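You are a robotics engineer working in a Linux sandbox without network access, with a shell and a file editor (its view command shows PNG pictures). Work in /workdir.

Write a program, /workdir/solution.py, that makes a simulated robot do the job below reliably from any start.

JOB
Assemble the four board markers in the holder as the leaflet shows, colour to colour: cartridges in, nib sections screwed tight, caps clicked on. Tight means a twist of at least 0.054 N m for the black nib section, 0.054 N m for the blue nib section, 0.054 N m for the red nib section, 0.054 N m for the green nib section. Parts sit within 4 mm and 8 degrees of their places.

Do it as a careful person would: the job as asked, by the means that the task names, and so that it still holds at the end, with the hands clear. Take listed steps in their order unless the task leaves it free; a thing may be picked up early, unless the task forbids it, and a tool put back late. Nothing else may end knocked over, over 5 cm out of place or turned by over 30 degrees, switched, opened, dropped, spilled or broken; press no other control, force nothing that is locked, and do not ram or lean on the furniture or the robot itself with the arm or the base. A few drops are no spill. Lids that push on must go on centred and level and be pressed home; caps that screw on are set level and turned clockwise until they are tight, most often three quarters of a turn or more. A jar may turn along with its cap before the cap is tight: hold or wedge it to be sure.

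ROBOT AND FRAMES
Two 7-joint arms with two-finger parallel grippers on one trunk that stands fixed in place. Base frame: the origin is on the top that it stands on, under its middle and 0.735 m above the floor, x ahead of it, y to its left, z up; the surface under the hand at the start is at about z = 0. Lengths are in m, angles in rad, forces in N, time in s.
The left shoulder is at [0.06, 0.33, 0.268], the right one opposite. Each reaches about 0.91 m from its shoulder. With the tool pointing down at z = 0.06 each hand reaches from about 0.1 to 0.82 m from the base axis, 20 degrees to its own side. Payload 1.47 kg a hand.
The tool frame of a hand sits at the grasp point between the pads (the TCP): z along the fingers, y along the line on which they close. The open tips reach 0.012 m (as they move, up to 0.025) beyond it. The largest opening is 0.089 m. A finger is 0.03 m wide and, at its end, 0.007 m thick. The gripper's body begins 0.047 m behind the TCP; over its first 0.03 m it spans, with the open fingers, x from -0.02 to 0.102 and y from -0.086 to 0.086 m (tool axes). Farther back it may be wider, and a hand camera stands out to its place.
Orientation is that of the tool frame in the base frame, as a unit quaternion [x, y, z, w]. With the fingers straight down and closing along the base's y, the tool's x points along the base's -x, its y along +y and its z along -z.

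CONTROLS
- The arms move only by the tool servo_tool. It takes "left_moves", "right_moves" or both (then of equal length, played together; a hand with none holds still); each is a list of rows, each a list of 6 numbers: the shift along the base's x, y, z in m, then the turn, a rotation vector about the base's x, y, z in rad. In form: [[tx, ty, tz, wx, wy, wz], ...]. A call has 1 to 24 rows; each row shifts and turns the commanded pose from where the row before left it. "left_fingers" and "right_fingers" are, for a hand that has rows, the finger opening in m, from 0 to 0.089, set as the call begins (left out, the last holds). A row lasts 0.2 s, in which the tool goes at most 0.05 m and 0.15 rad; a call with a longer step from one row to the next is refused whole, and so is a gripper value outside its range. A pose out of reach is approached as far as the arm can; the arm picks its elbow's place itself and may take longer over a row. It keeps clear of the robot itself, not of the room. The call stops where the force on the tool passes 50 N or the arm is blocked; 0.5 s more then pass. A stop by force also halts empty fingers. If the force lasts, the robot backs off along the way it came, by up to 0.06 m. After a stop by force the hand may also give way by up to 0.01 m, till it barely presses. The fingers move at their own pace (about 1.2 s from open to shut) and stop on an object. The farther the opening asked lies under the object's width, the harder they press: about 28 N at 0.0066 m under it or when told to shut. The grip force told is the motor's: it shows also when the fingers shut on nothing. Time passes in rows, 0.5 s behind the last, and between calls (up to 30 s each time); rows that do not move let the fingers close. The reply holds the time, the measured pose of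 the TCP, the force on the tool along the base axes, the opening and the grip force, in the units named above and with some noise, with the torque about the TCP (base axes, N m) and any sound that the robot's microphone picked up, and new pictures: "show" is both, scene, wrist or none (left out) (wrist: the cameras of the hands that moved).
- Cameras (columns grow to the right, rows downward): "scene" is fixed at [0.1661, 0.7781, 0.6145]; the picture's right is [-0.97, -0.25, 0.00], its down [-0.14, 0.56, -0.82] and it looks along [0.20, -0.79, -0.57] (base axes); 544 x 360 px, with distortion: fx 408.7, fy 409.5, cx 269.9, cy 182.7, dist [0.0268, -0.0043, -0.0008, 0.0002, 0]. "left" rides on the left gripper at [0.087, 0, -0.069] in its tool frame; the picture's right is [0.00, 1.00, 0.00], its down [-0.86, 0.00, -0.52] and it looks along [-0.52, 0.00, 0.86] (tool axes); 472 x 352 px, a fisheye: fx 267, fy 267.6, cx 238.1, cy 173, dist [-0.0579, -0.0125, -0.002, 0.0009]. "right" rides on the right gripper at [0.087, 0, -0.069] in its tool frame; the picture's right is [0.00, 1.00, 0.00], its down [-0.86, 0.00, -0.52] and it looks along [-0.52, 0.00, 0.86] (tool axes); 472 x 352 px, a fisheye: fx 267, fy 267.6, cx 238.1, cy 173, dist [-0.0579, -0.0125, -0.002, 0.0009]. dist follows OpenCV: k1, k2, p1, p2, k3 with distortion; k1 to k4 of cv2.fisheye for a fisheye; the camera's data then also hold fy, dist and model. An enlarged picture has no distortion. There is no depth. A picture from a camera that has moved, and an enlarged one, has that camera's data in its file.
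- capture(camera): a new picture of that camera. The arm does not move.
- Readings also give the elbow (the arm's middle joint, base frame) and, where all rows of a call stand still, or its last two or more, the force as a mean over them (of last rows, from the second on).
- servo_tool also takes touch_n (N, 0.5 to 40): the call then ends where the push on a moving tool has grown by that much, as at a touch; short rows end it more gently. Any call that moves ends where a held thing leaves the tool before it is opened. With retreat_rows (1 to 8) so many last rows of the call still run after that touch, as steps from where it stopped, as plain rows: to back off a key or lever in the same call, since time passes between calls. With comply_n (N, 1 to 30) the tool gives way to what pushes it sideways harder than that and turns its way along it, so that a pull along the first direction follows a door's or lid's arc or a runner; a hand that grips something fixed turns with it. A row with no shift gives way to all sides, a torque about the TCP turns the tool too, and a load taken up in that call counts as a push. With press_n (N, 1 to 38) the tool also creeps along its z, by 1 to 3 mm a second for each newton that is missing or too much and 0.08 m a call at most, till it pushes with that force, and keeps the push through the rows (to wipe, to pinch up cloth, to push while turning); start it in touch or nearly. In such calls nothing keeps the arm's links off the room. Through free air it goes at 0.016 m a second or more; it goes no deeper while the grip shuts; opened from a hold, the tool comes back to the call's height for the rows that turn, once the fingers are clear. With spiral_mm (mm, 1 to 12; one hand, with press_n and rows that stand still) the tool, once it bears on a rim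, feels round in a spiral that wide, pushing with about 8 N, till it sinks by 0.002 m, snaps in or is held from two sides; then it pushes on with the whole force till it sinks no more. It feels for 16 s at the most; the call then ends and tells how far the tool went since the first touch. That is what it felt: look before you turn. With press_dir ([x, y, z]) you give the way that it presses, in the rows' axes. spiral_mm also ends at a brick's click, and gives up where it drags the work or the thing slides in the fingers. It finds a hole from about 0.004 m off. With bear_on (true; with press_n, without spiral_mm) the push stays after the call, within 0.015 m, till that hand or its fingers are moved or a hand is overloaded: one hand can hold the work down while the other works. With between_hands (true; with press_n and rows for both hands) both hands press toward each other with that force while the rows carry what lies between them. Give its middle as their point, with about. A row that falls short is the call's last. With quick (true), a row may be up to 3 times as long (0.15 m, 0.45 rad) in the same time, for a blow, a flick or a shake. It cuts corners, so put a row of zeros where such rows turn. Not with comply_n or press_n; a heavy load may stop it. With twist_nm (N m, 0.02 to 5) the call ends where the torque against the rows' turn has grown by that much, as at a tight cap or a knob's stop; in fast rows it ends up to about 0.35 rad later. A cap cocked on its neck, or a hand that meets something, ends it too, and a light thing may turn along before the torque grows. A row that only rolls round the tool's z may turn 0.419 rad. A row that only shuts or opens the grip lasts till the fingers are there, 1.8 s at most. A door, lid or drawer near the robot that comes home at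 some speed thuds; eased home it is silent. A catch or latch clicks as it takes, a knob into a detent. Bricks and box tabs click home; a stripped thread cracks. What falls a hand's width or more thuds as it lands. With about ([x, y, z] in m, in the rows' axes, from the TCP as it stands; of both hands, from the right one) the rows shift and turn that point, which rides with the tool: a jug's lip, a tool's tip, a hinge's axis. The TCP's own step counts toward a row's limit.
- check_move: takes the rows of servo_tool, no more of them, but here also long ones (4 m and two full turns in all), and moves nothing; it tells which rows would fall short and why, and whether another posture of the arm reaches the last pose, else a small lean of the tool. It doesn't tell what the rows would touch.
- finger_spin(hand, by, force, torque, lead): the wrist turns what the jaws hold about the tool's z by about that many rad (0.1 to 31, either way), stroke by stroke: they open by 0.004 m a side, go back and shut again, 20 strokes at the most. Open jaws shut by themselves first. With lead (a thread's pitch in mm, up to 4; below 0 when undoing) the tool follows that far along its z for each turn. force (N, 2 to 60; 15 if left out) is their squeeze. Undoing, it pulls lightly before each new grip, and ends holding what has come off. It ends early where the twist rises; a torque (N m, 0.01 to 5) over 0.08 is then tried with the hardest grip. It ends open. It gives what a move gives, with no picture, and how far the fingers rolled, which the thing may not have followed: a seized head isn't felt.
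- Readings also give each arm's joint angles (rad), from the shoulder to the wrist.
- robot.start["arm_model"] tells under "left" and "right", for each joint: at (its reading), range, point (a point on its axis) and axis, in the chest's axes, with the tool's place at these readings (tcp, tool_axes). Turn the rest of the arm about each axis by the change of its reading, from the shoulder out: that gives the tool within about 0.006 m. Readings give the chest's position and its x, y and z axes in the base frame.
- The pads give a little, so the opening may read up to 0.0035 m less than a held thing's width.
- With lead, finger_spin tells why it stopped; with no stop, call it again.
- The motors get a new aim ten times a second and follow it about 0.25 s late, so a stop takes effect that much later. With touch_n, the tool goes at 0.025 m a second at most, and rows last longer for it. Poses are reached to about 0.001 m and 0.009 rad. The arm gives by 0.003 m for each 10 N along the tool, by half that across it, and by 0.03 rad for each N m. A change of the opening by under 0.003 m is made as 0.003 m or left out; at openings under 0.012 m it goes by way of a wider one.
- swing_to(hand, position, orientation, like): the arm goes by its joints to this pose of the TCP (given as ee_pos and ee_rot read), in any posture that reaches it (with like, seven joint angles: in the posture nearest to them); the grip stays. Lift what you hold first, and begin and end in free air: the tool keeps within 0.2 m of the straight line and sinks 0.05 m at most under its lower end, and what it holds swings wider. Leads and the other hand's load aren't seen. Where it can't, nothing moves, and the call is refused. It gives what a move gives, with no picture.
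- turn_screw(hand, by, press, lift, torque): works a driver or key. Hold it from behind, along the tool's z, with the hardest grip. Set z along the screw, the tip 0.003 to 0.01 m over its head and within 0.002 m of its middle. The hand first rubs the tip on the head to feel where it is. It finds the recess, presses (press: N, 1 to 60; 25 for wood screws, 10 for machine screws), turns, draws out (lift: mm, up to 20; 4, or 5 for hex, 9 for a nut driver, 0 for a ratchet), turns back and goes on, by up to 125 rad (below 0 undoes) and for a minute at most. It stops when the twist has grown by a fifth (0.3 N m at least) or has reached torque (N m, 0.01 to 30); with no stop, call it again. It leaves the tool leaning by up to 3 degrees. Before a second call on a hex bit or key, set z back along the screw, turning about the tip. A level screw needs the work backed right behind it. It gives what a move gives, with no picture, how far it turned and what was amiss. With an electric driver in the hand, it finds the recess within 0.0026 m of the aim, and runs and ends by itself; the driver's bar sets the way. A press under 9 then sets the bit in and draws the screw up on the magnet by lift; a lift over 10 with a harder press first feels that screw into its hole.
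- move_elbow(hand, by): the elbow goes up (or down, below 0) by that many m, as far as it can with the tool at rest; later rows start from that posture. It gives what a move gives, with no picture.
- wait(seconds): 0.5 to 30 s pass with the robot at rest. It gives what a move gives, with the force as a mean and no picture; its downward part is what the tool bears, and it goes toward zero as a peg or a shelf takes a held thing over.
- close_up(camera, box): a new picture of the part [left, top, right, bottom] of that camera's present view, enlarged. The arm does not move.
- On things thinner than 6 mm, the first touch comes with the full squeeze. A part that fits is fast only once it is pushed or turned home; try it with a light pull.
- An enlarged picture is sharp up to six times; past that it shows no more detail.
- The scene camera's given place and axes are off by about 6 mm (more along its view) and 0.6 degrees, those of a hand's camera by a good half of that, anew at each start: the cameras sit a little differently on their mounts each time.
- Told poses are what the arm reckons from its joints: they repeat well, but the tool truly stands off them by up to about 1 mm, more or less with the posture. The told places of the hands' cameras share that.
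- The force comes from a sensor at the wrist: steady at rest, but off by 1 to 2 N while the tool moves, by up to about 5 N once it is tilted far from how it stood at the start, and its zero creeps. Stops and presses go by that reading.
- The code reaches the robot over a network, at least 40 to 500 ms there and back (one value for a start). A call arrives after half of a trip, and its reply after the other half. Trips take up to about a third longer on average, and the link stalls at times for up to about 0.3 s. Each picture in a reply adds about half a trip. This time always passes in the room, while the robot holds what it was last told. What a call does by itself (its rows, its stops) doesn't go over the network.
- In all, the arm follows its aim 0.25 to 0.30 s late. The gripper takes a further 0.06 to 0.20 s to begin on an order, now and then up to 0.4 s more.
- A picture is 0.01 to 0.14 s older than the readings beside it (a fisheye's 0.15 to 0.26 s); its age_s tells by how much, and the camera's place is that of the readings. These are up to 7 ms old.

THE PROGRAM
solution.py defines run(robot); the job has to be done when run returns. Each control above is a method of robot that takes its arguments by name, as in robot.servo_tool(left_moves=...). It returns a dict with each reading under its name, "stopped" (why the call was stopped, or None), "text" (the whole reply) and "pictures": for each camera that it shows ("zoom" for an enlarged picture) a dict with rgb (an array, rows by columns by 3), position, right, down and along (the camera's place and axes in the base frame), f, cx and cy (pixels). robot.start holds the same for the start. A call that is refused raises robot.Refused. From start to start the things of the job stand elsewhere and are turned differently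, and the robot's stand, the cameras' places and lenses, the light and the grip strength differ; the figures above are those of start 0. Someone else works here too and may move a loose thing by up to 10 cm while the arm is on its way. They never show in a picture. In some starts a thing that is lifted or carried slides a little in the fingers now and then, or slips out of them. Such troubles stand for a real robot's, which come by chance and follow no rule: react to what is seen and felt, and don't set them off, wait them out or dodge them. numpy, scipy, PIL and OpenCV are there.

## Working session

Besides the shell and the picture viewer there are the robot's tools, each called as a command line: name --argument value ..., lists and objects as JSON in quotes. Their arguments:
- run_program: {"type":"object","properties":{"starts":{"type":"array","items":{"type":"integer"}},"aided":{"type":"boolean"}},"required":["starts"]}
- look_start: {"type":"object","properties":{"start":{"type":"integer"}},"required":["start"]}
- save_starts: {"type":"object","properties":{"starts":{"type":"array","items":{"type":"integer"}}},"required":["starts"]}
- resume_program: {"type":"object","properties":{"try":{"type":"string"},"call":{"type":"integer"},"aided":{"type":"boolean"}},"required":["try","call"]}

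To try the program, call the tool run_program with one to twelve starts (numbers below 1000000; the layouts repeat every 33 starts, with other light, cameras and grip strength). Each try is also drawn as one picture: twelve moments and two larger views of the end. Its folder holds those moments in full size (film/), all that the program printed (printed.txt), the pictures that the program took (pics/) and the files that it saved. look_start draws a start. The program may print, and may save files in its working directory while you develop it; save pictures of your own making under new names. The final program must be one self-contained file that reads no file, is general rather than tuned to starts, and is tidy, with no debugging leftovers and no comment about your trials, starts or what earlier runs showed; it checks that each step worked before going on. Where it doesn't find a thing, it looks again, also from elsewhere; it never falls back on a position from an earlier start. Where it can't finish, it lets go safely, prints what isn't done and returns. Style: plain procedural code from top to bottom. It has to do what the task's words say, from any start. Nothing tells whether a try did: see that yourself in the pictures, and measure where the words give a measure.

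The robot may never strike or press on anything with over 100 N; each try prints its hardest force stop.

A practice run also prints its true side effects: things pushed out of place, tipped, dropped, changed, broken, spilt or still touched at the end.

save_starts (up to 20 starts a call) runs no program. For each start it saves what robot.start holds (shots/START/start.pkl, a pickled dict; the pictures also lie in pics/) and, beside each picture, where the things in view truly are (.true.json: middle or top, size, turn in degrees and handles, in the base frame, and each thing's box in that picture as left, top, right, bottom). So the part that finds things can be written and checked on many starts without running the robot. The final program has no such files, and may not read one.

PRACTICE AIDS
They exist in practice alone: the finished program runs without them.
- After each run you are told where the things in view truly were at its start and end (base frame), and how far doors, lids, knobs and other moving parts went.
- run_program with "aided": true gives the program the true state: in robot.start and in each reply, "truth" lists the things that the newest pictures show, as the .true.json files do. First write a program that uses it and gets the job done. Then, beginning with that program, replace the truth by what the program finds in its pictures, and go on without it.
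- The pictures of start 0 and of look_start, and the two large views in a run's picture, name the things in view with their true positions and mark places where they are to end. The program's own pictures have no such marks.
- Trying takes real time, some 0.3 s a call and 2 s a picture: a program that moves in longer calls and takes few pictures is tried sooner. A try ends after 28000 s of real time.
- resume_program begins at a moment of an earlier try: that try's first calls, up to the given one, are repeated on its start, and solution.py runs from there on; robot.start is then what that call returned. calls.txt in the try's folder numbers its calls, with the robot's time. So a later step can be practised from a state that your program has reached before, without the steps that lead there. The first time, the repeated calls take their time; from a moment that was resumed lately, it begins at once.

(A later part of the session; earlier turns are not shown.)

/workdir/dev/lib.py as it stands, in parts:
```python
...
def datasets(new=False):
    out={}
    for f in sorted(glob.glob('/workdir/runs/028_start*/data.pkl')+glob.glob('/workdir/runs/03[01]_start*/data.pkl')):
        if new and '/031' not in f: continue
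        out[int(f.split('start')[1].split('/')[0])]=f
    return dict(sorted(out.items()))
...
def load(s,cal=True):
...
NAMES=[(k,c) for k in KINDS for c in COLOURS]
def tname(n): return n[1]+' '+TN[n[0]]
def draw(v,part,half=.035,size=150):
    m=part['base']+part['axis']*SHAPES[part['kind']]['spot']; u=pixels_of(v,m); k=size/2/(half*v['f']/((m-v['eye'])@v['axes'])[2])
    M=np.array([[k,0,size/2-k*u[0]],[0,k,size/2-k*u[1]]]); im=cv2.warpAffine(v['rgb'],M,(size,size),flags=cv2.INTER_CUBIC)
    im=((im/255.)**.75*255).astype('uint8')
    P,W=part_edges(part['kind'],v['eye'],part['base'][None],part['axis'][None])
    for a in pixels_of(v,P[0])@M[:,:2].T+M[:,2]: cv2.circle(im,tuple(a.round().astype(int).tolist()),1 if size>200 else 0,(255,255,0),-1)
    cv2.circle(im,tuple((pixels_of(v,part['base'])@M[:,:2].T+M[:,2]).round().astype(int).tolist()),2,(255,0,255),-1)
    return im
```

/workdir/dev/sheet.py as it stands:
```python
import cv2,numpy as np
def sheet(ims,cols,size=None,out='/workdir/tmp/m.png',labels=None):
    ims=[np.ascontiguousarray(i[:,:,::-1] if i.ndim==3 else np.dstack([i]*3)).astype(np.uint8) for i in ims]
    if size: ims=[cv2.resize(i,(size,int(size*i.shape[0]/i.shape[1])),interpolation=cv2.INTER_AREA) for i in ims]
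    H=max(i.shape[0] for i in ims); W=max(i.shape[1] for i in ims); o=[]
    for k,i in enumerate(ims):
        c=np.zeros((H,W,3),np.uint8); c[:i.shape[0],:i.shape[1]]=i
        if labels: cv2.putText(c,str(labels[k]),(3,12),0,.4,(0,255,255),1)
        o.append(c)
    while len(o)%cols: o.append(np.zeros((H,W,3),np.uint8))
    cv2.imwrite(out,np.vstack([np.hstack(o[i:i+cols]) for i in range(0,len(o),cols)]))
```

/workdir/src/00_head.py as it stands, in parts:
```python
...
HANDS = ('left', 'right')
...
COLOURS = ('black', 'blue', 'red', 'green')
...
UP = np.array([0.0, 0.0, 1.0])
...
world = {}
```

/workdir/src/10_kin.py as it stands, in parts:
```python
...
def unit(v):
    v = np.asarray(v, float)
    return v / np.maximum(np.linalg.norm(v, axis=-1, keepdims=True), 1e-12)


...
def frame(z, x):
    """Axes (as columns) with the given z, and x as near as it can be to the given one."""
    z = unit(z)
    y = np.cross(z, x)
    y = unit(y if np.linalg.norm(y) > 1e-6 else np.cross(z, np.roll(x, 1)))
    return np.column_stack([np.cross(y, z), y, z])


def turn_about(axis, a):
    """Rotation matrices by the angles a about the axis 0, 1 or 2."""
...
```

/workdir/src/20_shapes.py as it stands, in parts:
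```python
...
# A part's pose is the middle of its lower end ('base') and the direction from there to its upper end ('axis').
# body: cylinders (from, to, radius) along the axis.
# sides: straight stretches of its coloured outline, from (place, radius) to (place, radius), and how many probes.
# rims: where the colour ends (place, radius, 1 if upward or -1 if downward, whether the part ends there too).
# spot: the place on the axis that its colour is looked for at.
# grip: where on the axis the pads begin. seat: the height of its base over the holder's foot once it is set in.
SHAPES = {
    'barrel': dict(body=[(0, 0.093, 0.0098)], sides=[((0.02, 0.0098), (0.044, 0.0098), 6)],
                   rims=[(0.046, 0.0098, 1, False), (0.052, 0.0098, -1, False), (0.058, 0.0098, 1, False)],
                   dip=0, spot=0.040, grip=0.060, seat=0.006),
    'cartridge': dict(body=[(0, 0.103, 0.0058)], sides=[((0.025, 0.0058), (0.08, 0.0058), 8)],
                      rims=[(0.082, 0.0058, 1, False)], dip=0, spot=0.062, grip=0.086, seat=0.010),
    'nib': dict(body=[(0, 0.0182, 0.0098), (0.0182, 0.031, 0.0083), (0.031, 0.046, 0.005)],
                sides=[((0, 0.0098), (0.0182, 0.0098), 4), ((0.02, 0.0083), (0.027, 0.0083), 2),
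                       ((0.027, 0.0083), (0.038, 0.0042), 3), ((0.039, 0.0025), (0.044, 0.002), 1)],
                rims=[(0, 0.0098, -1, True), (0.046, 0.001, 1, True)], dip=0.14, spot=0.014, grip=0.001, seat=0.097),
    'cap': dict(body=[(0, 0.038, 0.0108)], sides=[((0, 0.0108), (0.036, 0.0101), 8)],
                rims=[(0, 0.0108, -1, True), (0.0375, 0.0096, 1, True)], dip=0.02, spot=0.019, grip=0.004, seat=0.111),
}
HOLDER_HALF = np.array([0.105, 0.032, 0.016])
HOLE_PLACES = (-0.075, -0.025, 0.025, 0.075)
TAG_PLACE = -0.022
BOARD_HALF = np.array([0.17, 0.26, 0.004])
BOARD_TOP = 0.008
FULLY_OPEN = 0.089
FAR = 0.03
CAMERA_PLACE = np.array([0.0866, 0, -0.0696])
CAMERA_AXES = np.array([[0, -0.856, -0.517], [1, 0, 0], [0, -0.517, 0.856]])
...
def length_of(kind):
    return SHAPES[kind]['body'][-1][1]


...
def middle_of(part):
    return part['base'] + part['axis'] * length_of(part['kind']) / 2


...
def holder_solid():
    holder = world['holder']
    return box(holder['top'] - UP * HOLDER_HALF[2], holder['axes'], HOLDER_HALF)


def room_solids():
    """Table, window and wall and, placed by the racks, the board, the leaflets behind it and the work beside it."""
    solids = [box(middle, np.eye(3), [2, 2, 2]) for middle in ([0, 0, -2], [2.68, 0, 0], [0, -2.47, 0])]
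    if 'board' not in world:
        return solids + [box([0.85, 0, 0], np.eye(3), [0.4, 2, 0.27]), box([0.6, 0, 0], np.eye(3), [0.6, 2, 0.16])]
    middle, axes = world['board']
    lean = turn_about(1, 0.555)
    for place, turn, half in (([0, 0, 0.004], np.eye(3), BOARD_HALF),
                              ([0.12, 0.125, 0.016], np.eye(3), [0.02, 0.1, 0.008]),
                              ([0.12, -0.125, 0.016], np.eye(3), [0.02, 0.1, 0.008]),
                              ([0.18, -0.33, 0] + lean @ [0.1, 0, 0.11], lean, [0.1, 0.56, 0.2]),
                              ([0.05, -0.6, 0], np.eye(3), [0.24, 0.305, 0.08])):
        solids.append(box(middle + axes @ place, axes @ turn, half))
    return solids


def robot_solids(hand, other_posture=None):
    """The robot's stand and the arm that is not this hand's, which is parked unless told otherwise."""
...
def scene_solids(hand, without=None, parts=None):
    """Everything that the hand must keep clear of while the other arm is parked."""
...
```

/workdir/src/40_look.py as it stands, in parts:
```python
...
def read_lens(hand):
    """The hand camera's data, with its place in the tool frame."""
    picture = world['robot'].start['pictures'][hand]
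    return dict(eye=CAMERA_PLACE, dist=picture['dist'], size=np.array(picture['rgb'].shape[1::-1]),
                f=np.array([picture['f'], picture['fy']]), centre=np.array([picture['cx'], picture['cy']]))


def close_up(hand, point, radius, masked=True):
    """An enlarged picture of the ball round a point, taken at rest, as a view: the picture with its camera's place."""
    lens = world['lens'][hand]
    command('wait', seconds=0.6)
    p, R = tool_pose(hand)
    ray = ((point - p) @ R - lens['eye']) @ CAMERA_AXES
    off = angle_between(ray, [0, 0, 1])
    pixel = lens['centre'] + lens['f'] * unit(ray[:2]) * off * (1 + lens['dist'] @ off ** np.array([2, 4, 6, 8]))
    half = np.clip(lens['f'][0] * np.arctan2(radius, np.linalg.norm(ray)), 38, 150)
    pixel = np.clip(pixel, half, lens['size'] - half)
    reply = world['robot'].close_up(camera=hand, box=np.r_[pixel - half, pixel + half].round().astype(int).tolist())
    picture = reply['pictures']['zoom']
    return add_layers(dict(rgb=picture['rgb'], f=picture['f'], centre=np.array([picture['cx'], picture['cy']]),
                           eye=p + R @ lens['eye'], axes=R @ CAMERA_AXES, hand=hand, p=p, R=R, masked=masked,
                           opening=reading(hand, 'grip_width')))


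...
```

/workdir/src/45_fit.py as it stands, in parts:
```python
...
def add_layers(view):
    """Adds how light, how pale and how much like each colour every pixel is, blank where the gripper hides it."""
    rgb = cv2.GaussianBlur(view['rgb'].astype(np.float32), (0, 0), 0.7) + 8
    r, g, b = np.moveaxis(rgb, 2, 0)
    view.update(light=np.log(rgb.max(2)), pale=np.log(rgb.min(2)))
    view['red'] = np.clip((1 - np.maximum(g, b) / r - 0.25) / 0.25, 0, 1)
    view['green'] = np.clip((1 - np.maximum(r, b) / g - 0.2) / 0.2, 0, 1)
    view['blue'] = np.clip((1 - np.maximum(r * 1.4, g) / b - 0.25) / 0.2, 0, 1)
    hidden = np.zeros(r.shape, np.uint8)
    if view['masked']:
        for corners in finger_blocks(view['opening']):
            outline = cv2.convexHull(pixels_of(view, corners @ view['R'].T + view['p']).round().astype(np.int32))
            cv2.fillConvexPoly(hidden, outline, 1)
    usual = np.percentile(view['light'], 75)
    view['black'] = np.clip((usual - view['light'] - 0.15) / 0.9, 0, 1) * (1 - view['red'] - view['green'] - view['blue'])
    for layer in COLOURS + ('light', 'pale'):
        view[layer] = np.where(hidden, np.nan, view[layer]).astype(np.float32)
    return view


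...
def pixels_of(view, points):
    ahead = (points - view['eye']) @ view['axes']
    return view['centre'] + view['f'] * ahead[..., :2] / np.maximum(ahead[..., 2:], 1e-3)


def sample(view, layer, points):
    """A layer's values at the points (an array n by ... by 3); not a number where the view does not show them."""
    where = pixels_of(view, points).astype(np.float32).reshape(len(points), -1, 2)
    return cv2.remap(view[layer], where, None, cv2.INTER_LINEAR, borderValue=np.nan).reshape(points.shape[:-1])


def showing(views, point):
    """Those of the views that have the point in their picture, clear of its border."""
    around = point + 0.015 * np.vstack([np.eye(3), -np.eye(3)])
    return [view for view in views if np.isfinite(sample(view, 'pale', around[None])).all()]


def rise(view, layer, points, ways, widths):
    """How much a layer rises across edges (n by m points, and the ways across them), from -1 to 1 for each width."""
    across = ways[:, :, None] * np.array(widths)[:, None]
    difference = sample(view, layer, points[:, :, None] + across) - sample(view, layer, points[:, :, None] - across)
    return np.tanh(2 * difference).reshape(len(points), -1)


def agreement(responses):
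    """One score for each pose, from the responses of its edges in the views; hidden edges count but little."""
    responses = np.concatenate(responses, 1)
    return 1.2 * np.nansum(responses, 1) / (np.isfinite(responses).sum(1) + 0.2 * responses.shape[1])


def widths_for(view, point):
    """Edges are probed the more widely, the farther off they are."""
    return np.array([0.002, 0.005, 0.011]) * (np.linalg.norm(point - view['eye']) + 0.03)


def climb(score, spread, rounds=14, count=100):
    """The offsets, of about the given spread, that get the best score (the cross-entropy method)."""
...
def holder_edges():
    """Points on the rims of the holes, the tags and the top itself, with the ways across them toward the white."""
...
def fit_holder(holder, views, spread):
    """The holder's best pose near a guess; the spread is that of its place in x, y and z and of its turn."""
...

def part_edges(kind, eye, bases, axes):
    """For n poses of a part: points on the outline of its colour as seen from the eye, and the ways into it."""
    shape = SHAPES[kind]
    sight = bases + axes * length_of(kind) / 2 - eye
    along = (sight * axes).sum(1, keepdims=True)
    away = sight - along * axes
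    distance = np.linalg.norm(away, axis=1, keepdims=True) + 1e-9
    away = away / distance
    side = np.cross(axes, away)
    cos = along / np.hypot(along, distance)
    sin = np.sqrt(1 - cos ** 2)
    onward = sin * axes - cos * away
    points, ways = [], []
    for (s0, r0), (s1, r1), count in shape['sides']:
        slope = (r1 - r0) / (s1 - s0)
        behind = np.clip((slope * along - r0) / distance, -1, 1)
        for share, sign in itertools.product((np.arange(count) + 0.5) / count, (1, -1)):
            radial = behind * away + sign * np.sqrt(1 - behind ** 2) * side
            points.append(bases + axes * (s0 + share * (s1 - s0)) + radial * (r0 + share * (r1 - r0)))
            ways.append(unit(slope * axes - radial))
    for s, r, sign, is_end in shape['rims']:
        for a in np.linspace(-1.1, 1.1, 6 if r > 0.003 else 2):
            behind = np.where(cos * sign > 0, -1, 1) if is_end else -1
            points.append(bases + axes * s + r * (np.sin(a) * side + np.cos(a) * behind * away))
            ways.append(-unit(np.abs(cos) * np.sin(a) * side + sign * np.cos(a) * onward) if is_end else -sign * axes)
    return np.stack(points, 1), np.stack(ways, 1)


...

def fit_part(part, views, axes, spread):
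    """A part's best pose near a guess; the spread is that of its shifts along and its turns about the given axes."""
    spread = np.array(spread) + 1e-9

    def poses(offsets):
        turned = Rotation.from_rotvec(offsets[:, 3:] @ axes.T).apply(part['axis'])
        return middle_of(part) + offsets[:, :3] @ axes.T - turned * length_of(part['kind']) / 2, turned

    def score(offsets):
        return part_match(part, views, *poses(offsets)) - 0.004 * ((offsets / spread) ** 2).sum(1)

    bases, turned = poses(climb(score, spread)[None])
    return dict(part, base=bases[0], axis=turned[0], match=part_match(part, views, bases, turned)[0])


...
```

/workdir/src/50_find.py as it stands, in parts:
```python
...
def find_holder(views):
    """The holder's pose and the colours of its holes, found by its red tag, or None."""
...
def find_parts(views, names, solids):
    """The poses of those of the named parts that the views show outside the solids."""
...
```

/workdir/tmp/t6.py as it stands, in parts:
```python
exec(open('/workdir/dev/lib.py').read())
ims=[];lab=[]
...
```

View /workdir/tmp/m.png

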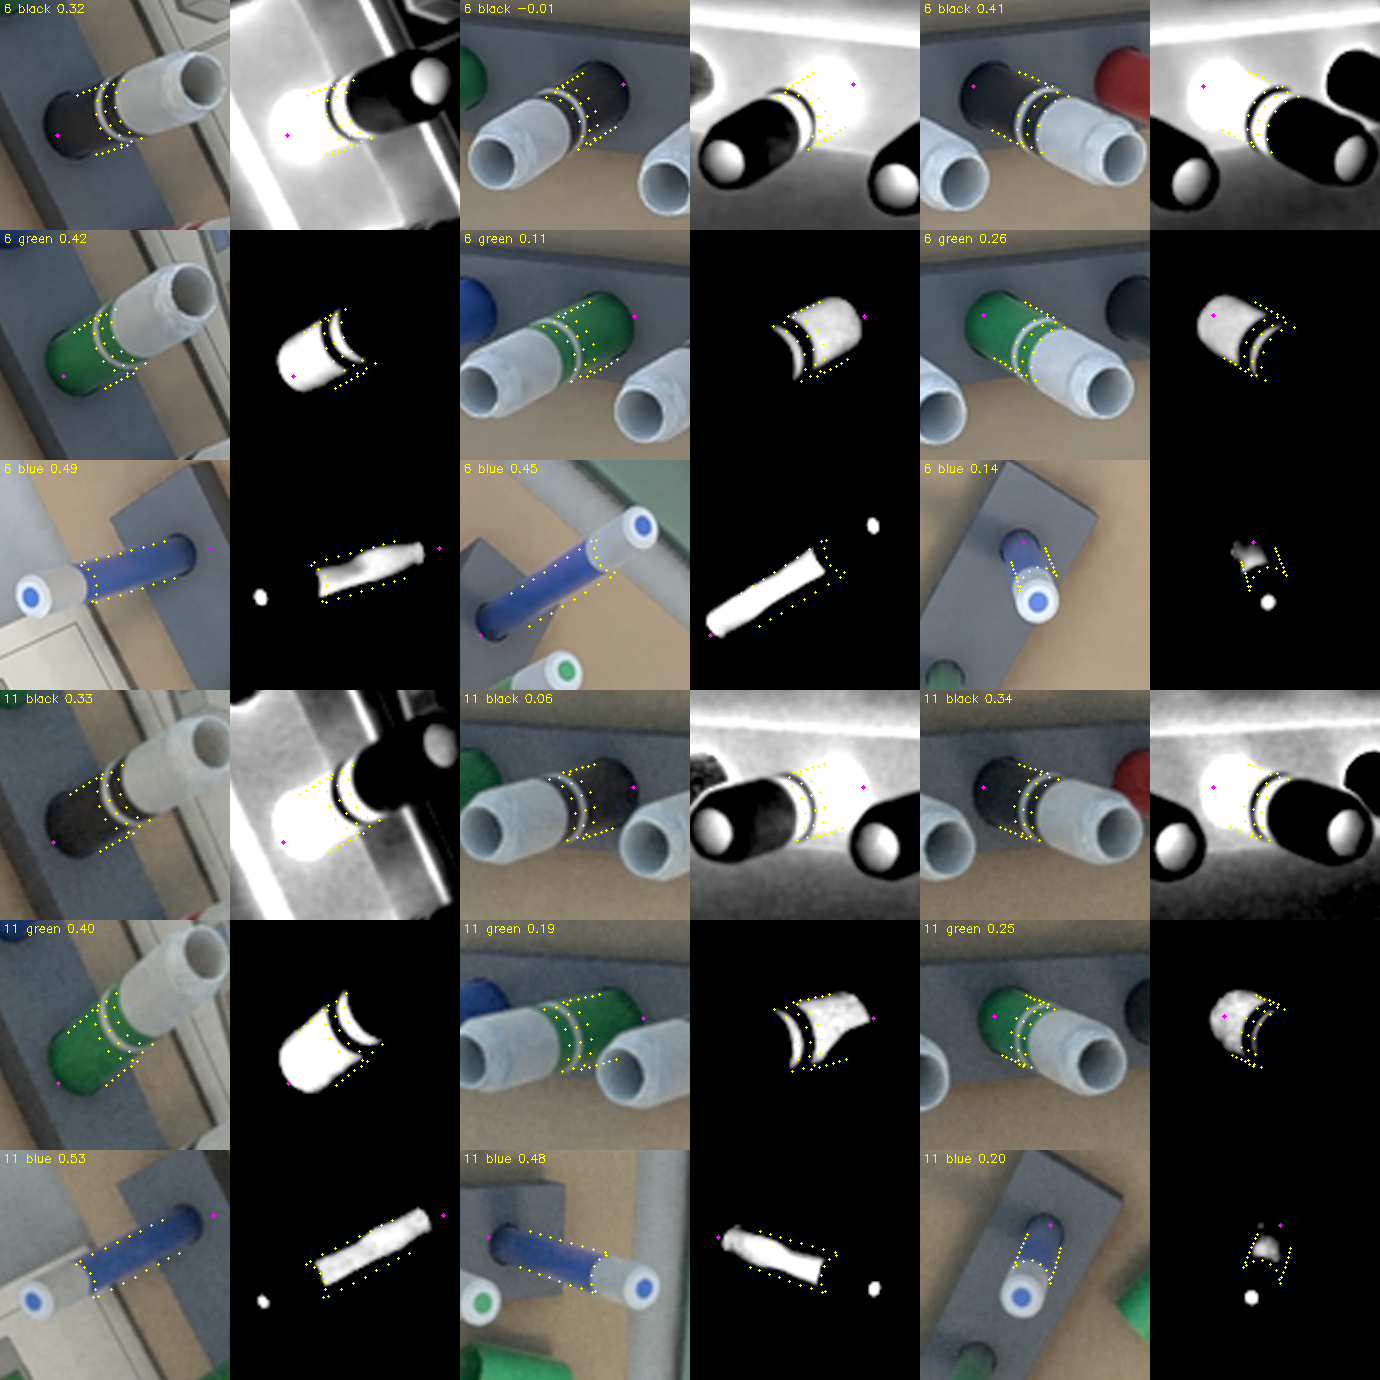

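```bash
cd /workdir; python3 - <<'E'
def sub(f,a,b):
    s=open(f).read(); assert a in s,(f,a); open(f,'w').write(s.replace(a,b))
s=open('src/20_shapes.py').read()
a=s.index('# body: cyl'); b=s.index('HOLDER_HALF =')
s=s[:a]+'''# body: cylinders (from, to, radius) along the axis.
# coloured, white: its edges of either look, as ('side', from, to, radius there, radius there, number of probes) or
#     (what, place, radius) of its 'foot', its 'head', the 'band' where its colour ends or the 'dot' in its head.
# dip: how far its axis dips when it lies. spot: the place on the axis where its colour is looked for.
# grip: where on the axis the pads begin. seat: the height of its base over the holder's foot once it is set in.
SHAPES = {
    'barrel': dict(body=[(0, 0.093, 0.0098)],
                   coloured=[('side', 0.026, 0.044, 0.0098, 0.0098, 4), ('band', 0.058, 0.0098)],
                   white=[('side', 0.06, 0.085, 0.0098, 0.0098, 4), ('head', 0.093, 0.0082), ('dot', 0.093, 0.0068)],
                   dip=0, spot=0.036, grip=0.060, seat=0.006),
    'cartridge': dict(body=[(0, 0.103, 0.0058)],
                      coloured=[('side', 0.025, 0.08, 0.0058, 0.0058, 6), ('band', 0.081, 0.0058)],
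                      white=[('side', 0.084, 0.103, 0.0058, 0.0058, 2), ('head', 0.103, 0.0058), ('dot', 0.103, 0.0027)],
                      dip=0, spot=0.062, grip=0.086, seat=0.010),
    'nib': dict(body=[(0, 0.0182, 0.0098), (0.0182, 0.031, 0.0083), (0.031, 0.046, 0.005)],
                coloured=[('side', 0, 0.0182, 0.0098, 0.0098, 4), ('side', 0.02, 0.027, 0.0083, 0.0083, 2),
                          ('side', 0.027, 0.038, 0.0083, 0.0042, 3), ('side', 0.039, 0.044, 0.0025, 0.002, 1),
                          ('foot', 0, 0.0098), ('head', 0.046, 0.001)],
                white=[], dip=0.14, spot=0.014, grip=0.001, seat=0.097),
    'cap': dict(body=[(0, 0.038, 0.0108)],
                coloured=[('side', 0, 0.036, 0.0108, 0.0101, 8), ('foot', 0, 0.0108), ('head', 0.0375, 0.0096)],
                white=[], dip=0.02, spot=0.019, grip=0.004, seat=0.111),
}
'''+s[b:]
open('src/20_shapes.py','w').write(s)
s=open('src/45_fit.py').read()
a=s.index('def part_edges'); b=s.index('def fit_part')
s=s[:a]+'''def part_edges(edges, eye, bases, axes):
    """For n poses of a part: points on the given edges as they are seen from the eye, and the ways across them."""
    sight = bases + axes * edges[0][1] - eye
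    along = (sight * axes).sum(1, keepdims=True)
    distance = np.linalg.norm(sight - along * axes, axis=1, keepdims=True) + 1e-9
    away = (sight - along * axes) / distance
    side = np.cross(axes, away)
    cos = along / np.hypot(along, distance)
    onward = np.sqrt(1 - cos ** 2) * axes - cos * away
    probes = []
    for what, s, *sizes in edges:
        if what == 'side':
            end, r, end_r, count = sizes
            slope = (end_r - r) / (end - s)
            behind = np.clip((slope * along - r) / distance, -1, 1)
            for share, sign in itertools.product((np.arange(count) + 0.5) / count, (1, -1)):
                radial = behind * away + sign * np.sqrt(1 - behind ** 2) * side
                probes.append((s + share * (end - s), radial * (r + share * (end_r - r)), unit(slope * axes - radial)))
        elif what == 'dot':
            for a in np.arange(8) * np.pi / 4:
                radial = np.sin(a) * side + np.cos(a) * away
                probes.append((s, radial * sizes[0], radial * 0.5))
        else:
            sign = -1 if what == 'foot' else 1
            behind = -1 if what == 'band' else np.where(cos * sign > 0, -1, 1)
            for a in np.linspace(-1.1, 1.1, 6 if sizes[0] > 0.003 else 2):
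                inward = -axes if what == 'band' else -unit(np.abs(cos) * np.sin(a) * side + sign * np.cos(a) * onward)
                probes.append((s, sizes[0] * (np.sin(a) * side + np.cos(a) * behind * away), inward))
    return np.stack([bases + axes * s + radial for s, radial, _ in probes], 1), np.stack([way for *_, way in probes], 1)


def part_match(part, views, bases, axes, coarse=False):
    shape = SHAPES[part['kind']]
    return agreement([rise(view, layer, *part_edges(edges, view['eye'], bases, axes),
                           (0.003,) if coarse else widths_for(view, bases[0])) for view in views
                      for layer, edges in ((part['colour'], shape['coloured']), ('pale', shape['white'])) if edges])


'''+s[b:]
s=s.replace("np.clip((1 - np.maximum(r * 1.4, g) / b - 0.25) / 0.2, 0, 1)","np.clip((1 - np.maximum(r, g) / b - 0.22) / 0.25, 0, 1)")
s=s.replace("np.clip((usual - view['light'] - 0.15) / 0.9, 0, 1) * (1 - view['red'] - view['green'] - view['blue'])","np.clip(usual - view['light'] - 0.1, 0, 1.5) * (1 - view['red'] - view['green'] - view['blue'])")
s=s.replace('''def part_edges(''','''def camera_turn(holder, views):
    """How a hand's camera is turned about the fingers from its told axes, by the holder in views from many sides."""
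    points, ways = (edges @ holder['axes'].T for edges in holder_edges())

    def score(offsets):
        moved = holder['top'] + offsets[:, None, :3] + points + offsets[:, None, 3:4] * np.cross(UP, points)
        responses = []
        for view in views:
            turned = moved - np.cross((offsets[:, 4:] @ view['R'].T)[:, None], moved - view['p'])
            responses.append(rise(view, 'pale', turned, ways[None], widths_for(view, holder['top']) * 0.7))
        return agreement(responses) - 0.002 * ((offsets[:, 4:] / 0.006) ** 2).sum(1)

    return Rotation.from_rotvec(climb(score, np.array([0.001] * 3 + [0.006] * 4), 22, 140)[4:]).as_matrix()


def part_edges(''')
open('src/45_fit.py','w').write(s)
s=open('src/40_look.py').read()
s=s.replace("dict(eye=CAMERA_PLACE, dist","dict(eye=CAMERA_PLACE, axes=CAMERA_AXES, dist").replace("axes=R @ CAMERA_AXES","axes=R @ lens['axes']").replace("lens['eye']) @ CAMERA_AXES","lens['eye']) @ lens['axes']")
open('src/40_look.py','w').write(s)
s=open('dev/lib.py').read()
s=s.replace("    P,W=part_edges(part['kind'],","    P,W=part_edges(SHAPES[part['kind']]['coloured']+SHAPES[part['kind']]['white'],")
s+='''
def calibrated(s):
    d=load(s); h=find_holder(d['views'])
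    for hand in HANDS:
        vs=[v for v in showing(d['all'],h['top']) if v['hand']==hand]
        if len(vs)>2:
            T=camera_turn(h,vs); d['turn']=Rotation.from_matrix(T).as_rotvec()
            for v in d['all']:
                if v['hand']==hand:
                    W=v['R']@T@v['R'].T; v['eye']=v['p']+W@(v['eye']-v['p']); v['axes']=W@v['axes']
    d['holder']=fit_holder(h,showing(d['all'],h['top']),(.001,.001,.001,.005))
    return d
'''
open('dev/lib.py','w').write(s)
E
cat > tmp/t7.py <<'E'
exec(open('/workdir/dev/lib.py').read())
D={}
for s in datasets(True):
    d=calibrated(s); D[s]=d; t=d['truth']['marker holder']; h=d['holder']
    print(s,np.round(d['turn']*1e3,1),round(h['match'],2),np.round((h['top']-t['centre']-UP*.016)*1e3,1))
# tune the rod edges one number at a time
for kind in ('barrel','cartridge'):
    items=[]
    for s,d in D.items():
        for c in COLOURS:
            p=dict(kind=kind,colour=c,base=np.array(d['truth'][tname((kind,c))]['centre'])*[1,1,0]+UP*.008,axis=UP)
            vs=showing(d['views'],middle_of(p)); p=fit_part(p,vs,np.eye(3),(.0015,.0015,0,0,0,0)); items.append((p,vs))
    print(kind,np.round([p['match'] for p,vs in items],2))
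    for look in ('coloured','white'):
        for e in SHAPES[kind][look]:
            if e[0]=='side': continue
            def sc(e): return np.mean([agreement([rise(v,p['colour'] if look=='coloured' else 'pale',*part_edges([e],v['eye'],p['base'][None],UP[None]),(.0007,.0015)) for v in vs])[0] for p,vs in items])
            best=max((sc((e[0],e[1]+a,e[2]+b)),a,b) for a in np.arange(-.004,.0041,.001) for b in (-.0005,0,.0005))
            print('  ',e,round(sc(e),2),np.round(best,4))
E
time python3 tmp/t7.py
```

```text
1 [-3.2  2.8 -8.3] 0.88 [-0.1  0.2  0.6]
4 [ 5.3  2.2 -5. ] 0.91 [-0.3 -0.3  0.3]
6 [-5.8 -1.4  0. ] 0.91 [0.3 0.2 0.4]
7 [ 0.3 -0.  -2.3] 0.91 [-0.2 -0.3  0.9]
8 [-1.  -5.4 -4.7] 0.91 [-0.5  0.2  0.5]
10 [ 2.9 -4.  -4.2] 0.86 [0.5 0.1 0.3]
11 [-1.2 -1.2 -3.8] 0.9 [ 0.1  0.1 -0.3]
12 [ 0.3 -1.  -3.2] 0.91 [0.2 0.2 0.4]
barrel [0.36 0.4  0.43 0.37 0.42 0.43 0.49 0.39 0.42 0.49 0.49 0.43 0.31 0.35 0.45 0.36 0.4  0.39 0.47 0.41 0.39 0.43 0.47 0.4  0.35 0.36 0.47 0.36 0.4  0.38 0.51 0.39]
   ('band', 0.058, 0.0098) 0.06 [ 0.4853  0.002  -0.0005]
   ('head', 0.093, 0.0082) 0.49 [0.4915 0.     0.0005]
   ('dot', 0.093, 0.0068) 0.33 [ 0.4718 -0.001  -0.0005]
cartridge [0.57 0.56 0.65 0.5  0.57 0.56 0.7  0.51 0.58 0.59 0.69 0.5  0.56 0.56 0.61 0.5  0.58 0.5  0.65 0.52 0.56 0.61 0.65 0.5  0.58 0.55 0.65 0.55 0.58 0.59 0.66 0.53]
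   ('band', 0.081, 0.0058) 0.41 [ 0.4516  0.     -0.0005]
   ('head', 0.103, 0.0058) 0.61 [0.6133 0.     0.    ]
   ('dot', 0.103, 0.0027) 0.64 [ 0.6877  0.     -0.0005]
real	0m34.217s
user	0m32.969s
sys	0m1.707s
```

```bash
cd /workdir; sed -i "s/('band', 0.058, 0.0098)/('band', 0.060, 0.0096)/; s/('side', 0.06, 0.085/('side', 0.062, 0.085/; s/('dot', 0.093, 0.0068)/('dot', 0.0925, 0.0064)/; s/('dot', 0.103, 0.0027)/('dot', 0.103, 0.0023)/; s/('head', 0.093, 0.0082)/('head', 0.093, 0.0084)/" src/20_shapes.py
cat >> src/50_find.py <<'E'


def locate_board(parts):
    """The board's middle and axes, from the row in which barrels and cartridges stand in their racks, or None."""
    rods = np.array([part['base'] for part in parts.values() if part['axis'][2] > 0.9]) * [1, 1, 0]
    if len(rods) < 8:
        return None
    row = np.linalg.svd(rods - rods.mean(0))[2][0]
    axes = frame(UP, np.cross(row * np.sign(row[1]), UP))
    if np.abs((rods - rods.mean(0)) @ axes[:, 0]).max() > 0.006:
        return None
    return rods.mean(0) - axes[:, 0] * RACK_PLACE, axes
E
sed -i "s/^BOARD_TOP = 0.008/BOARD_TOP = 0.008\nRACK_PLACE = 0.12/; s/(\[0.12, 0.125, 0.016\]/([RACK_PLACE, 0.125, 0.016]/; s/(\[0.12, -0.125, 0.016\]/([RACK_PLACE, -0.125, 0.016]/" src/20_shapes.py
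cat > tmp/t5.py <<'E'
exec(open('/workdir/dev/lib.py').read())
GOOD_MATCH=.2
for s in map(int,sys.argv[1:]):
    d=calibrated(s); t0=time.time(); T=d['truth']; world.pop('board',None)
    h=world['holder']=d['holder']; t=T['marker holder']
    line=f"{s} holder {h['match']:.2f}"
    found=find_parts(d['views'],NAMES[:8],robot_solids('left')+[holder_solid()])
    b=locate_board(found)
    if b is None: print(s,'no board',{n:(round(p['match'],2),middle_of(p).round(3),p['axis'][2].round(1)) for n,p in found.items()}); continue
    world['board']=b
    found.update(find_parts(d['views'],NAMES[8:],scene_solids('left',parts=found)))
    bad=[]; errs=[]
    for n in NAMES:
        if n not in found: bad.append(f'{n} missing'); continue
        e=(middle_of(found[n])-T[tname(n)]['centre'])*1e3 if tname(n) in T else np.zeros(3)
        errs.append(e)
        if np.abs(e).max()>4 or found[n]['match']<(.42 if n in NAMES[:8] else .6): bad.append(f"{n[1]} {n[0]} {found[n]['match']:.2f} {e.round().astype(int)}")
    print(line,f'{time.time()-t0:.0f}s rms {np.sqrt(np.median(np.square(errs),0)).round(1)}',bad,flush=True)
    pickle.dump((h,b,found),open(f'/workdir/tmp/found{s}.pkl','wb'))
E
(python3 tmp/t5.py 1 4 6 7 2 3 5 9 13 14 18 > tmp/o1 2>&1 & python3 tmp/t5.py 8 10 11 12 19 23 24 25 26 30 31 > tmp/o2 2>&1; wait); cat tmp/o1 tmp/o2
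```

```text
1 holder 0.88 20s rms [0.4 0.2 0.3] ['black cap 0.52 [-1  0  0]']
4 holder 0.91 19s rms [0.3 0.3 0.5] []
6 holder 0.91 19s rms [0.3 0.3 0.5] []
7 holder 0.91 21s rms [0.3 0.5 0.3] []
2 holder 0.67 16s rms [0.8 1.2 1.4] ['blue barrel 0.45 [ -1   1 -12]', 'black cap 0.48 [1 2 4]', 'red cap 0.74 [-2  3  5]']
3 holder 0.91 21s rms [0.3 0.2 0.3] []
5 holder 0.87 19s rms [0.3 0.5 0.5] []
9 holder 0.85 19s rms [0.4 0.4 0.5] []
13 holder 0.87 17s rms [0.3 0.5 0.4] ['black nib 0.54 [-1  0  1]']
14 holder 0.88 18s rms [0.4 0.3 0.4] []
18 holder 0.85 17s rms [0.3 0.3 0.7] []
8 holder 0.91 21s rms [0.4 0.4 0.4] []
10 holder 0.86 16s rms [0.4 0.3 0.4] ['black nib 0.43 [ 3  7 -7]', 'green nib 0.52 [-1  0 -2]']
11 holder 0.90 20s rms [0.3 0.3 0.5] []
12 holder 0.91 22s rms [0.3 0.4 0.7] []
19 holder 0.88 19s rms [0.6 0.3 0.4] []
23 holder 0.86 17s rms [0.4 0.5 0.2] ["('nib', 'blue') missing"]
24 holder 0.86 17s rms [0.4 0.4 0.5] []
25 holder 0.88 19s rms [0.3 0.5 1.1] ['blue barrel 0.40 [ 0  1 -1]']
26 holder 0.86 18s rms [0.2 0.7 0.7] ['blue barrel 0.46 [  0   1 -12]']
30 holder 0.78 16s rms [0.3 0.6 0.6] []
31 holder 0.87 17s rms [0.3 1.  0.6] ['black nib 0.49 [ 2 -5 -3]']
```

```bash
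cd /workdir; cat > tmp/t6.py <<'E'
exec(open('/workdir/dev/lib.py').read())
ims=[];lab=[]
for s,n in ((10,('nib','black')),(31,('nib','black')),(1,('cap','black')),(2,('cap','black')),(13,('nib','black')),(10,('nib','green'))):
    d=calibrated(s); h,b,F=pickle.load(open(f'/workdir/tmp/found{s}.pkl','rb')); p=F[n]
    vs=showing(d['views'],middle_of(p))[:4]
    for v in vs+[vs[-1]]*(4-len(vs)):
        ims.append(draw(v,p,.04,200)); lab.append(f"{s} {n[1]} {part_match(p,[v],p['base'][None],p['axis'][None])[0]:.2f}")
sheet(ims,8,labels=lab,out='/workdir/tmp/a.png')
d=calibrated(8)
Y,U=np.meshgrid(np.arange(.42,-.38,-.001),np.arange(.16,-.03,-.001))
lean=turn_about(1,.555)
P=np.stack([.552+U*lean[0,2],Y,U*lean[2,2]],-1)
st=[]
for v in d['views']:
    im=cv2.remap(v['rgb'].astype('float32'),pixels_of(v,P).astype('float32'),None,cv2.INTER_LINEAR,borderValue=(np.nan,)*3); st.append(im)
import warnings; warnings.simplefilter('ignore')
im=np.nan_to_num(np.nanmean(st,0)).astype('uint8'); im=cv2.resize(im,None,fx=2,fy=2)
for y in np.arange(.4,-.38,-.05): cv2.putText(im,f'{y:.2f}',(int((.42-y)*2000),375),0,.4,(255,255,0)); cv2.line(im,(int((.42-y)*2000),355),(int((.42-y)*2000),380),(255,255,0))
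cv2.line(im,(0,320),(60,320),(255,0,0))
cv2.imwrite('/workdir/tmp/m.png',np.vstack([cv2.imread('/workdir/tmp/a.png'),im[:,:1600,::-1]]))
for s in datasets():
    d=calibrated(s) if 0 else None
E
python3 tmp/t6.py
```

```text
(no output)
```

View /workdir/tmp/m.png

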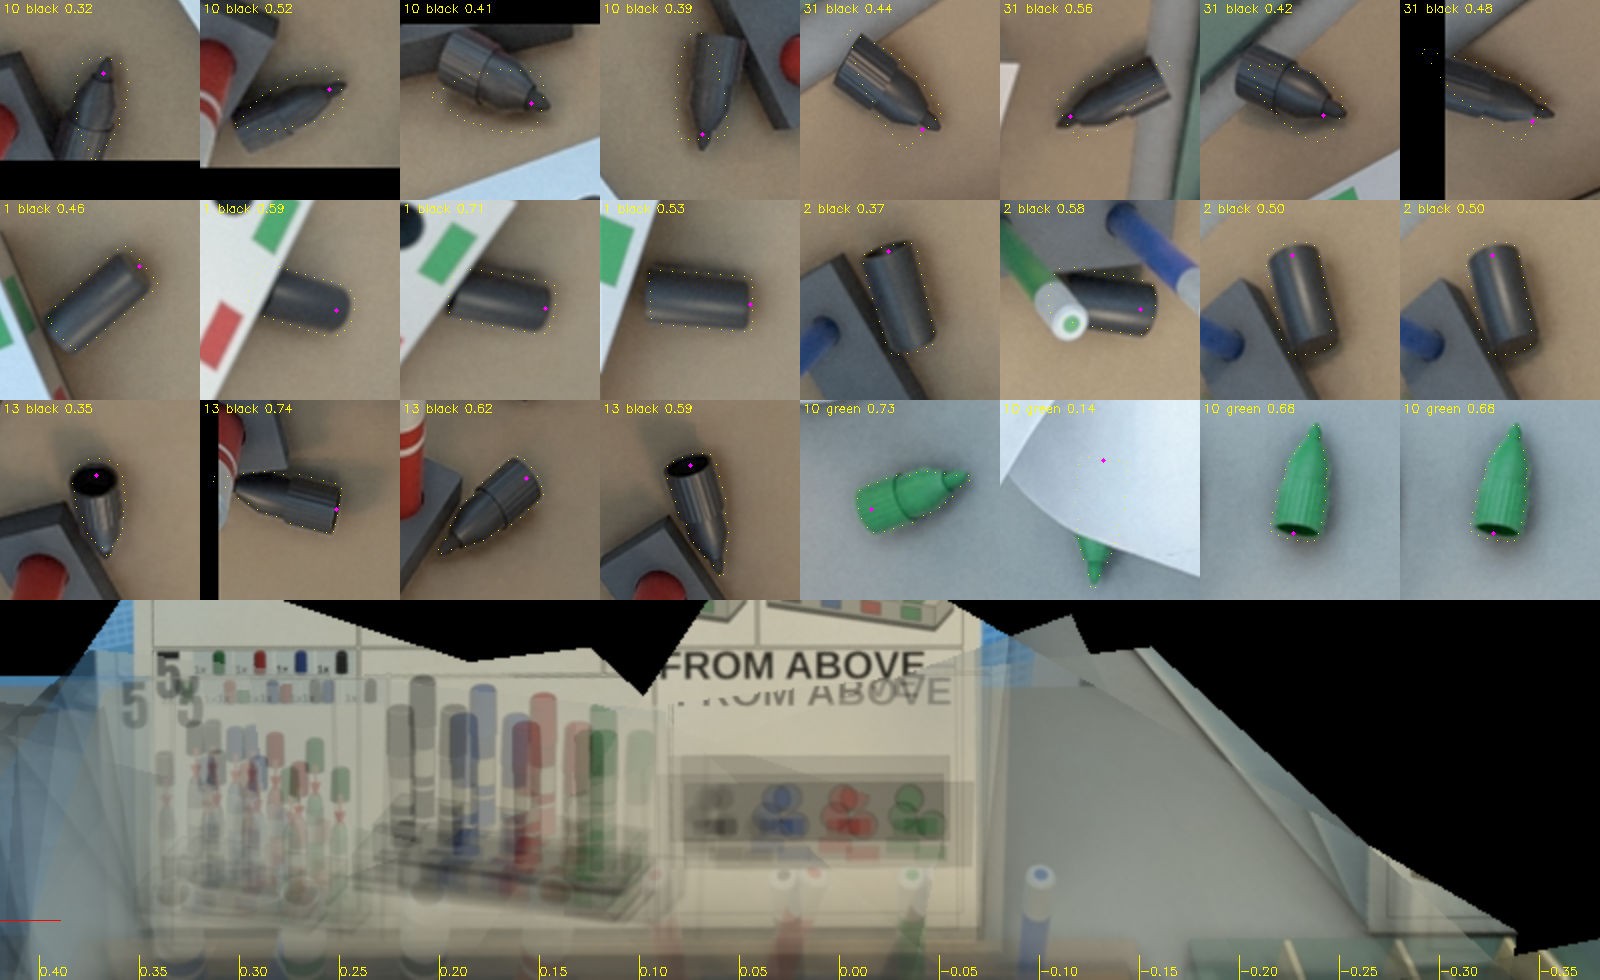

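```bash
cd /workdir; cat > tmp/t8.py <<'E'
exec(open('/workdir/dev/lib.py').read())
import warnings; warnings.simplefilter('ignore')
ims=[];rows=[]
for s in datasets():
    d=calibrated(s); h,b,F=pickle.load(open(f'/workdir/tmp/found{s}.pkl','rb'))
    pickle.dump(d,open(f'/tmp/cal{s}.pkl','wb')) if s in (1,6,7,10,31,2,23) else 0
    for c in COLOURS:
        cap=F['cap',c]; r=[]
        for view in showing(d['all'],middle_of(cap)):
            sight = unit(middle_of(cap) - view['eye']); facing = sight @ cap['axis']; near = -unit(sight - facing * cap['axis']); sd=np.cross(near, cap['axis'])
            end = cap['base'] + cap['axis'] * (0 if facing > 0 else length_of('cap'))
            a=np.linspace(-1.1,1.1,9)[:,None]
            L=sample(view,'light',np.array([end+a*.004*sd,middle_of(cap)+.0104*(np.cos(a)*near+np.sin(a)*sd)]))
            rows.append((s,COLOURS.index(c),facing,np.percentile(L[1],25)-np.median(L[0]),np.median(L[1])-np.median(L[0])))
    if s in (8,6,23,2,5,26):
        Y,U=np.meshgrid(np.arange(.2,-.16,-.002),np.arange(.13,.03,-.002))
        def pts(x,Y,U): return np.stack([.185+x[0]+U*np.sin(.555+x[1])+Y*x[2],Y,U*np.cos(.555+x[1])],-1)@b[1].T+b[0]
        def sc(X):
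            P=np.array([pts(x,Y,U).reshape(-1,3) for x in X]); V=np.array([sample(v,'pale',P) for v in vs]); V=V-np.nanmedian(V,2,keepdims=True)
            return -np.nanmean(np.nanstd(V,0)*np.where(np.isfinite(V).sum(0)>1,1,np.nan),1)
        vs=[v for v in d['views'] if np.isfinite(sample(v,'pale',pts([0,0,0],Y,U))).mean()>.15]
        x=climb(sc,np.array([.01,.08,.01]),8,42); print(s,np.round(x,3))
        Y,U=np.meshgrid(np.arange(.3,-.3,-.001),np.arange(.12,-.02,-.001))
        im=np.nan_to_num(np.nanmean([cv2.remap(v['rgb'].astype('float32'),pixels_of(v,pts(x,Y,U)).astype('float32'),None,cv2.INTER_LINEAR,borderValue=(np.nan,)*3) for v in vs],0)).astype('uint8')
        for y in np.arange(.3,-.3,-.05): cv2.putText(im,f'{y:.2f}',(int((.3-y)*1000)+2,137),0,.3,(255,255,0)); cv2.line(im,(round((.3-y)*1000),120),(round((.3-y)*1000),140),(255,255,0))
        ims.append(im)
sheet(ims,2)
R=np.array(rows); np.save('/workdir/tmp/mouth.npy',R)
for c in range(4):
  for name,k in (('open',R[:,2]>.2),('closed',R[:,2]<-.2)):
    k=k&(R[:,1]==c); print(COLOURS[c],name,k.sum(),np.nanpercentile(R[k,3],[2,10,25,50,75,90,98]).round(2),np.nanpercentile(R[k,4],[2,10,50,90,98]).round(2))
E
time python3 tmp/t8.py
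```

```text
2 [-0.018 -0.019  0.004]
5 [-0.016 -0.021 -0.002]
6 [-0.014 -0.025  0.002]
8 [-0.012 -0.029 -0.006]
23 [ 0.014 -0.02  -0.005]
26 [-0.016 -0.029 -0.003]
black open 58 [-0.03  0.03  0.38  0.81  1.06  1.31  1.68] [-0.01  0.2   0.96  1.44  1.73]
black closed 56 [-1.45 -0.52 -0.21 -0.01  0.26  0.45  0.79] [-1.27 -0.22  0.27  0.69  0.99]
blue open 60 [-0.04  0.21  0.4   0.6   0.91  1.14  1.32] [0.15 0.41 0.77 1.35 1.43]
blue closed 40 [-0.35 -0.12  0.19  0.36  0.56  0.7   0.73] [-0.09  0.09  0.55  0.85  0.93]
red open 59 [0.26 0.42 0.57 0.78 0.96 1.19 1.37] [0.35 0.53 0.91 1.31 1.45]
red closed 41 [-0.17  0.09  0.21  0.38  0.49  0.59  0.81] [-0.03  0.26  0.5   0.7   0.93]
green open 52 [-0.07  0.17  0.39  0.62  0.81  1.06  1.44] [0.   0.33 0.82 1.14 1.51]
green closed 34 [-0.28 -0.05  0.18  0.45  0.56  0.64  0.7 ] [0.01 0.23 0.55 0.84 0.86]
real	1m9.041s
user	1m8.358s
sys	0m1.865s
```

View /workdir/tmp/m.png

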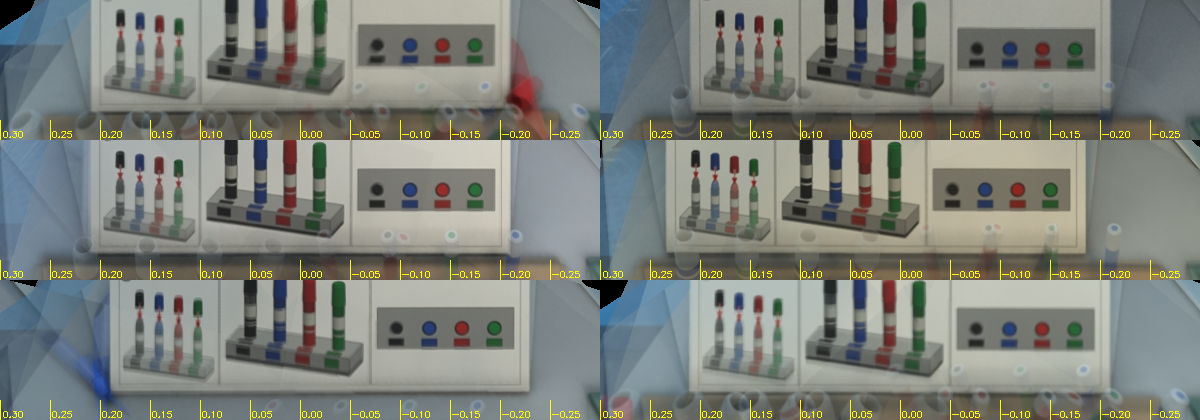

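```bash
cd /workdir; cat > tmp/t8.py <<'E'
exec(open('/workdir/dev/lib.py').read())
import warnings; warnings.simplefilter('ignore')
def cues(cap,views):
    out=[]
    for view in views:
        sight = unit(middle_of(cap) - view['eye']); facing = sight @ cap['axis']; near = -unit(sight - facing * cap['axis']); sd=np.cross(near, cap['axis'])
        end = cap['base'] + cap['axis'] * (0 if facing > 0 else length_of('cap'))
        a=np.linspace(-1.1,1.1,9)[:,None]
        L=sample(view,'light',np.array([end+a*.003*sd+near*.0035,middle_of(cap)+.0104*(np.cos(a)*near+np.sin(a)*sd)]))
        s=np.array([.002,.004,.006,.032,.034,.036]); r=np.linspace(.008,.013,26)
        P=cap['base']+s[:,None,None,None]*cap['axis']+np.array([1,-1])[:,None,None]*r[:,None]*sd
        V=sample(view,cap['colour'],P); G=np.maximum(-np.diff(V,axis=2),0)**2
        w=((G*r[1:]).sum(2)/(G.sum(2)+1e-9)).sum(1)
        out.append((facing,np.percentile(L[1],25)-np.median(L[0]),(np.median(w[:3])-np.median(w[3:]))*1e3,np.linalg.norm(view['eye']-cap['base'])))
    return np.array(out)
R={}
for s in datasets():
    d=calibrated(s); h,b,F=pickle.load(open(f'/workdir/tmp/found{s}.pkl','rb'))
    pickle.dump(dict(d,views=[{k:v[k] for k in ('rgb','f','centre','eye','axes','hand','p','R','masked','opening')} for v in d['views']],all=None,fingers=None,near={n:[{k:v[k] for k in ('rgb','f','centre','eye','axes','hand','p','R','masked','opening')} for v in vs] for n,vs in d.get('near',{}).items()}),open(f'/tmp/cal{s}.pkl','wb'))
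    for c in COLOURS: R[s,c]=cues(F['cap',c],showing(d['all'],middle_of(F['cap',c])))
pickle.dump(R,open('/workdir/tmp/cues.pkl','wb'))
T={k:np.nanmedian(v[:,2]) for k,v in R.items()}
for c in COLOURS:
    print(c,np.round([T[k] for k in T if k[1]==c],1))
    A=np.vstack([v*[np.sign(T[k]),1,np.sign(T[k]),1] for k,v in R.items() if k[1]==c])
    for n,k in (('open',A[:,0]>.25),('closed',A[:,0]<-.25)): print('   ',n,np.nanpercentile(A[k,1],[2,10,25,50,75,90,98]).round(2))
    print('    taper far',np.nanpercentile(A[A[:,3]>.36,2],[2,10,25,50,75,90,98]).round(1),'near',np.nanpercentile(A[A[:,3]<.36,2],[2,10,25,50,75,90,98]).round(1))
E
python3 tmp/t8.py
cat >> dev/lib.py <<'E'
def cached(s):
    d=pickle.load(open(f'/tmp/cal{s}.pkl','rb')); d['all']=d['views']+[v for vs in d['near'].values() for v in vs]
    for v in d['all']: add_layers(v)
    return d
E
```

```text
black [-0.9 -2.6  1.1  1.3 -1.2  1.   2.2 -1.   0.8  1.3  1.1  1.5  0.6  1.   1.2  1.   1.5  1.1  0.9  1.1  1.3  0.9]
    open [-1.44 -0.2   0.73  1.03  1.27  1.58  1.66]
    closed [-0.2  -0.07  0.02  0.14  0.32  0.58  0.81]
    taper far [-8.7 -0.   0.6  1.1  1.4  1.9  4.5] near [-0.6  0.6  0.8  1.3  1.6  2.1  3. ]
blue [ 1.4  0.5  1.5  1.6  1.1  2.3 -1.9 -1.7  1.6  1.5 -1.   1.3  1.2 -0.5  1.4  1.4  1.2 -1.   1.7  0.6 -0.9  1. ]
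    open [-0.17  0.36  0.55  0.75  1.07  1.34  1.53]
    closed [-0.28 -0.11  0.04  0.24  0.4   0.57  0.65]
    taper far [-9.   0.4  0.9  1.3  1.7  2.2  4.2] near [1.2 1.3 1.3 1.4 1.5 1.6 1.7]
red [ 1.3  4.3  0.7  1.5  1.1  1.4  1.3  1.1  2.   1.   1.2 -1.   3.1  1.2  0.4  1.1 -0.7  1.3 -1.6 -1.   1.1  1.5]
    open [0.33 0.46 0.67 0.88 1.16 1.46 1.6 ]
    closed [-0.18  0.07  0.14  0.29  0.42  0.47  0.54]
    taper far [-2.2  0.4  0.8  1.3  1.8  2.3  4. ] near [0.9 1.  1.  1.1 1.4 1.5 1.7]
green [ 1.7  1.2  1.4 -0.3  1.8 -0.7  1.4 -1.   1.6  1.5  1.7 -0.5  0.7  1.4  1.5 -0.4  1.3 -1.4  1.2  1.2 -1.4 -1.3]
    open [-0.15 -0.01  0.6   0.79  0.95  1.24  1.36]
    closed [-0.24  0.12  0.26  0.37  0.44  0.51  0.59]
    taper far [-0.1  0.4  0.7  1.2  1.7  1.9  7.1] near [1. 1. 1. 1. 1. 1. 1.]
```

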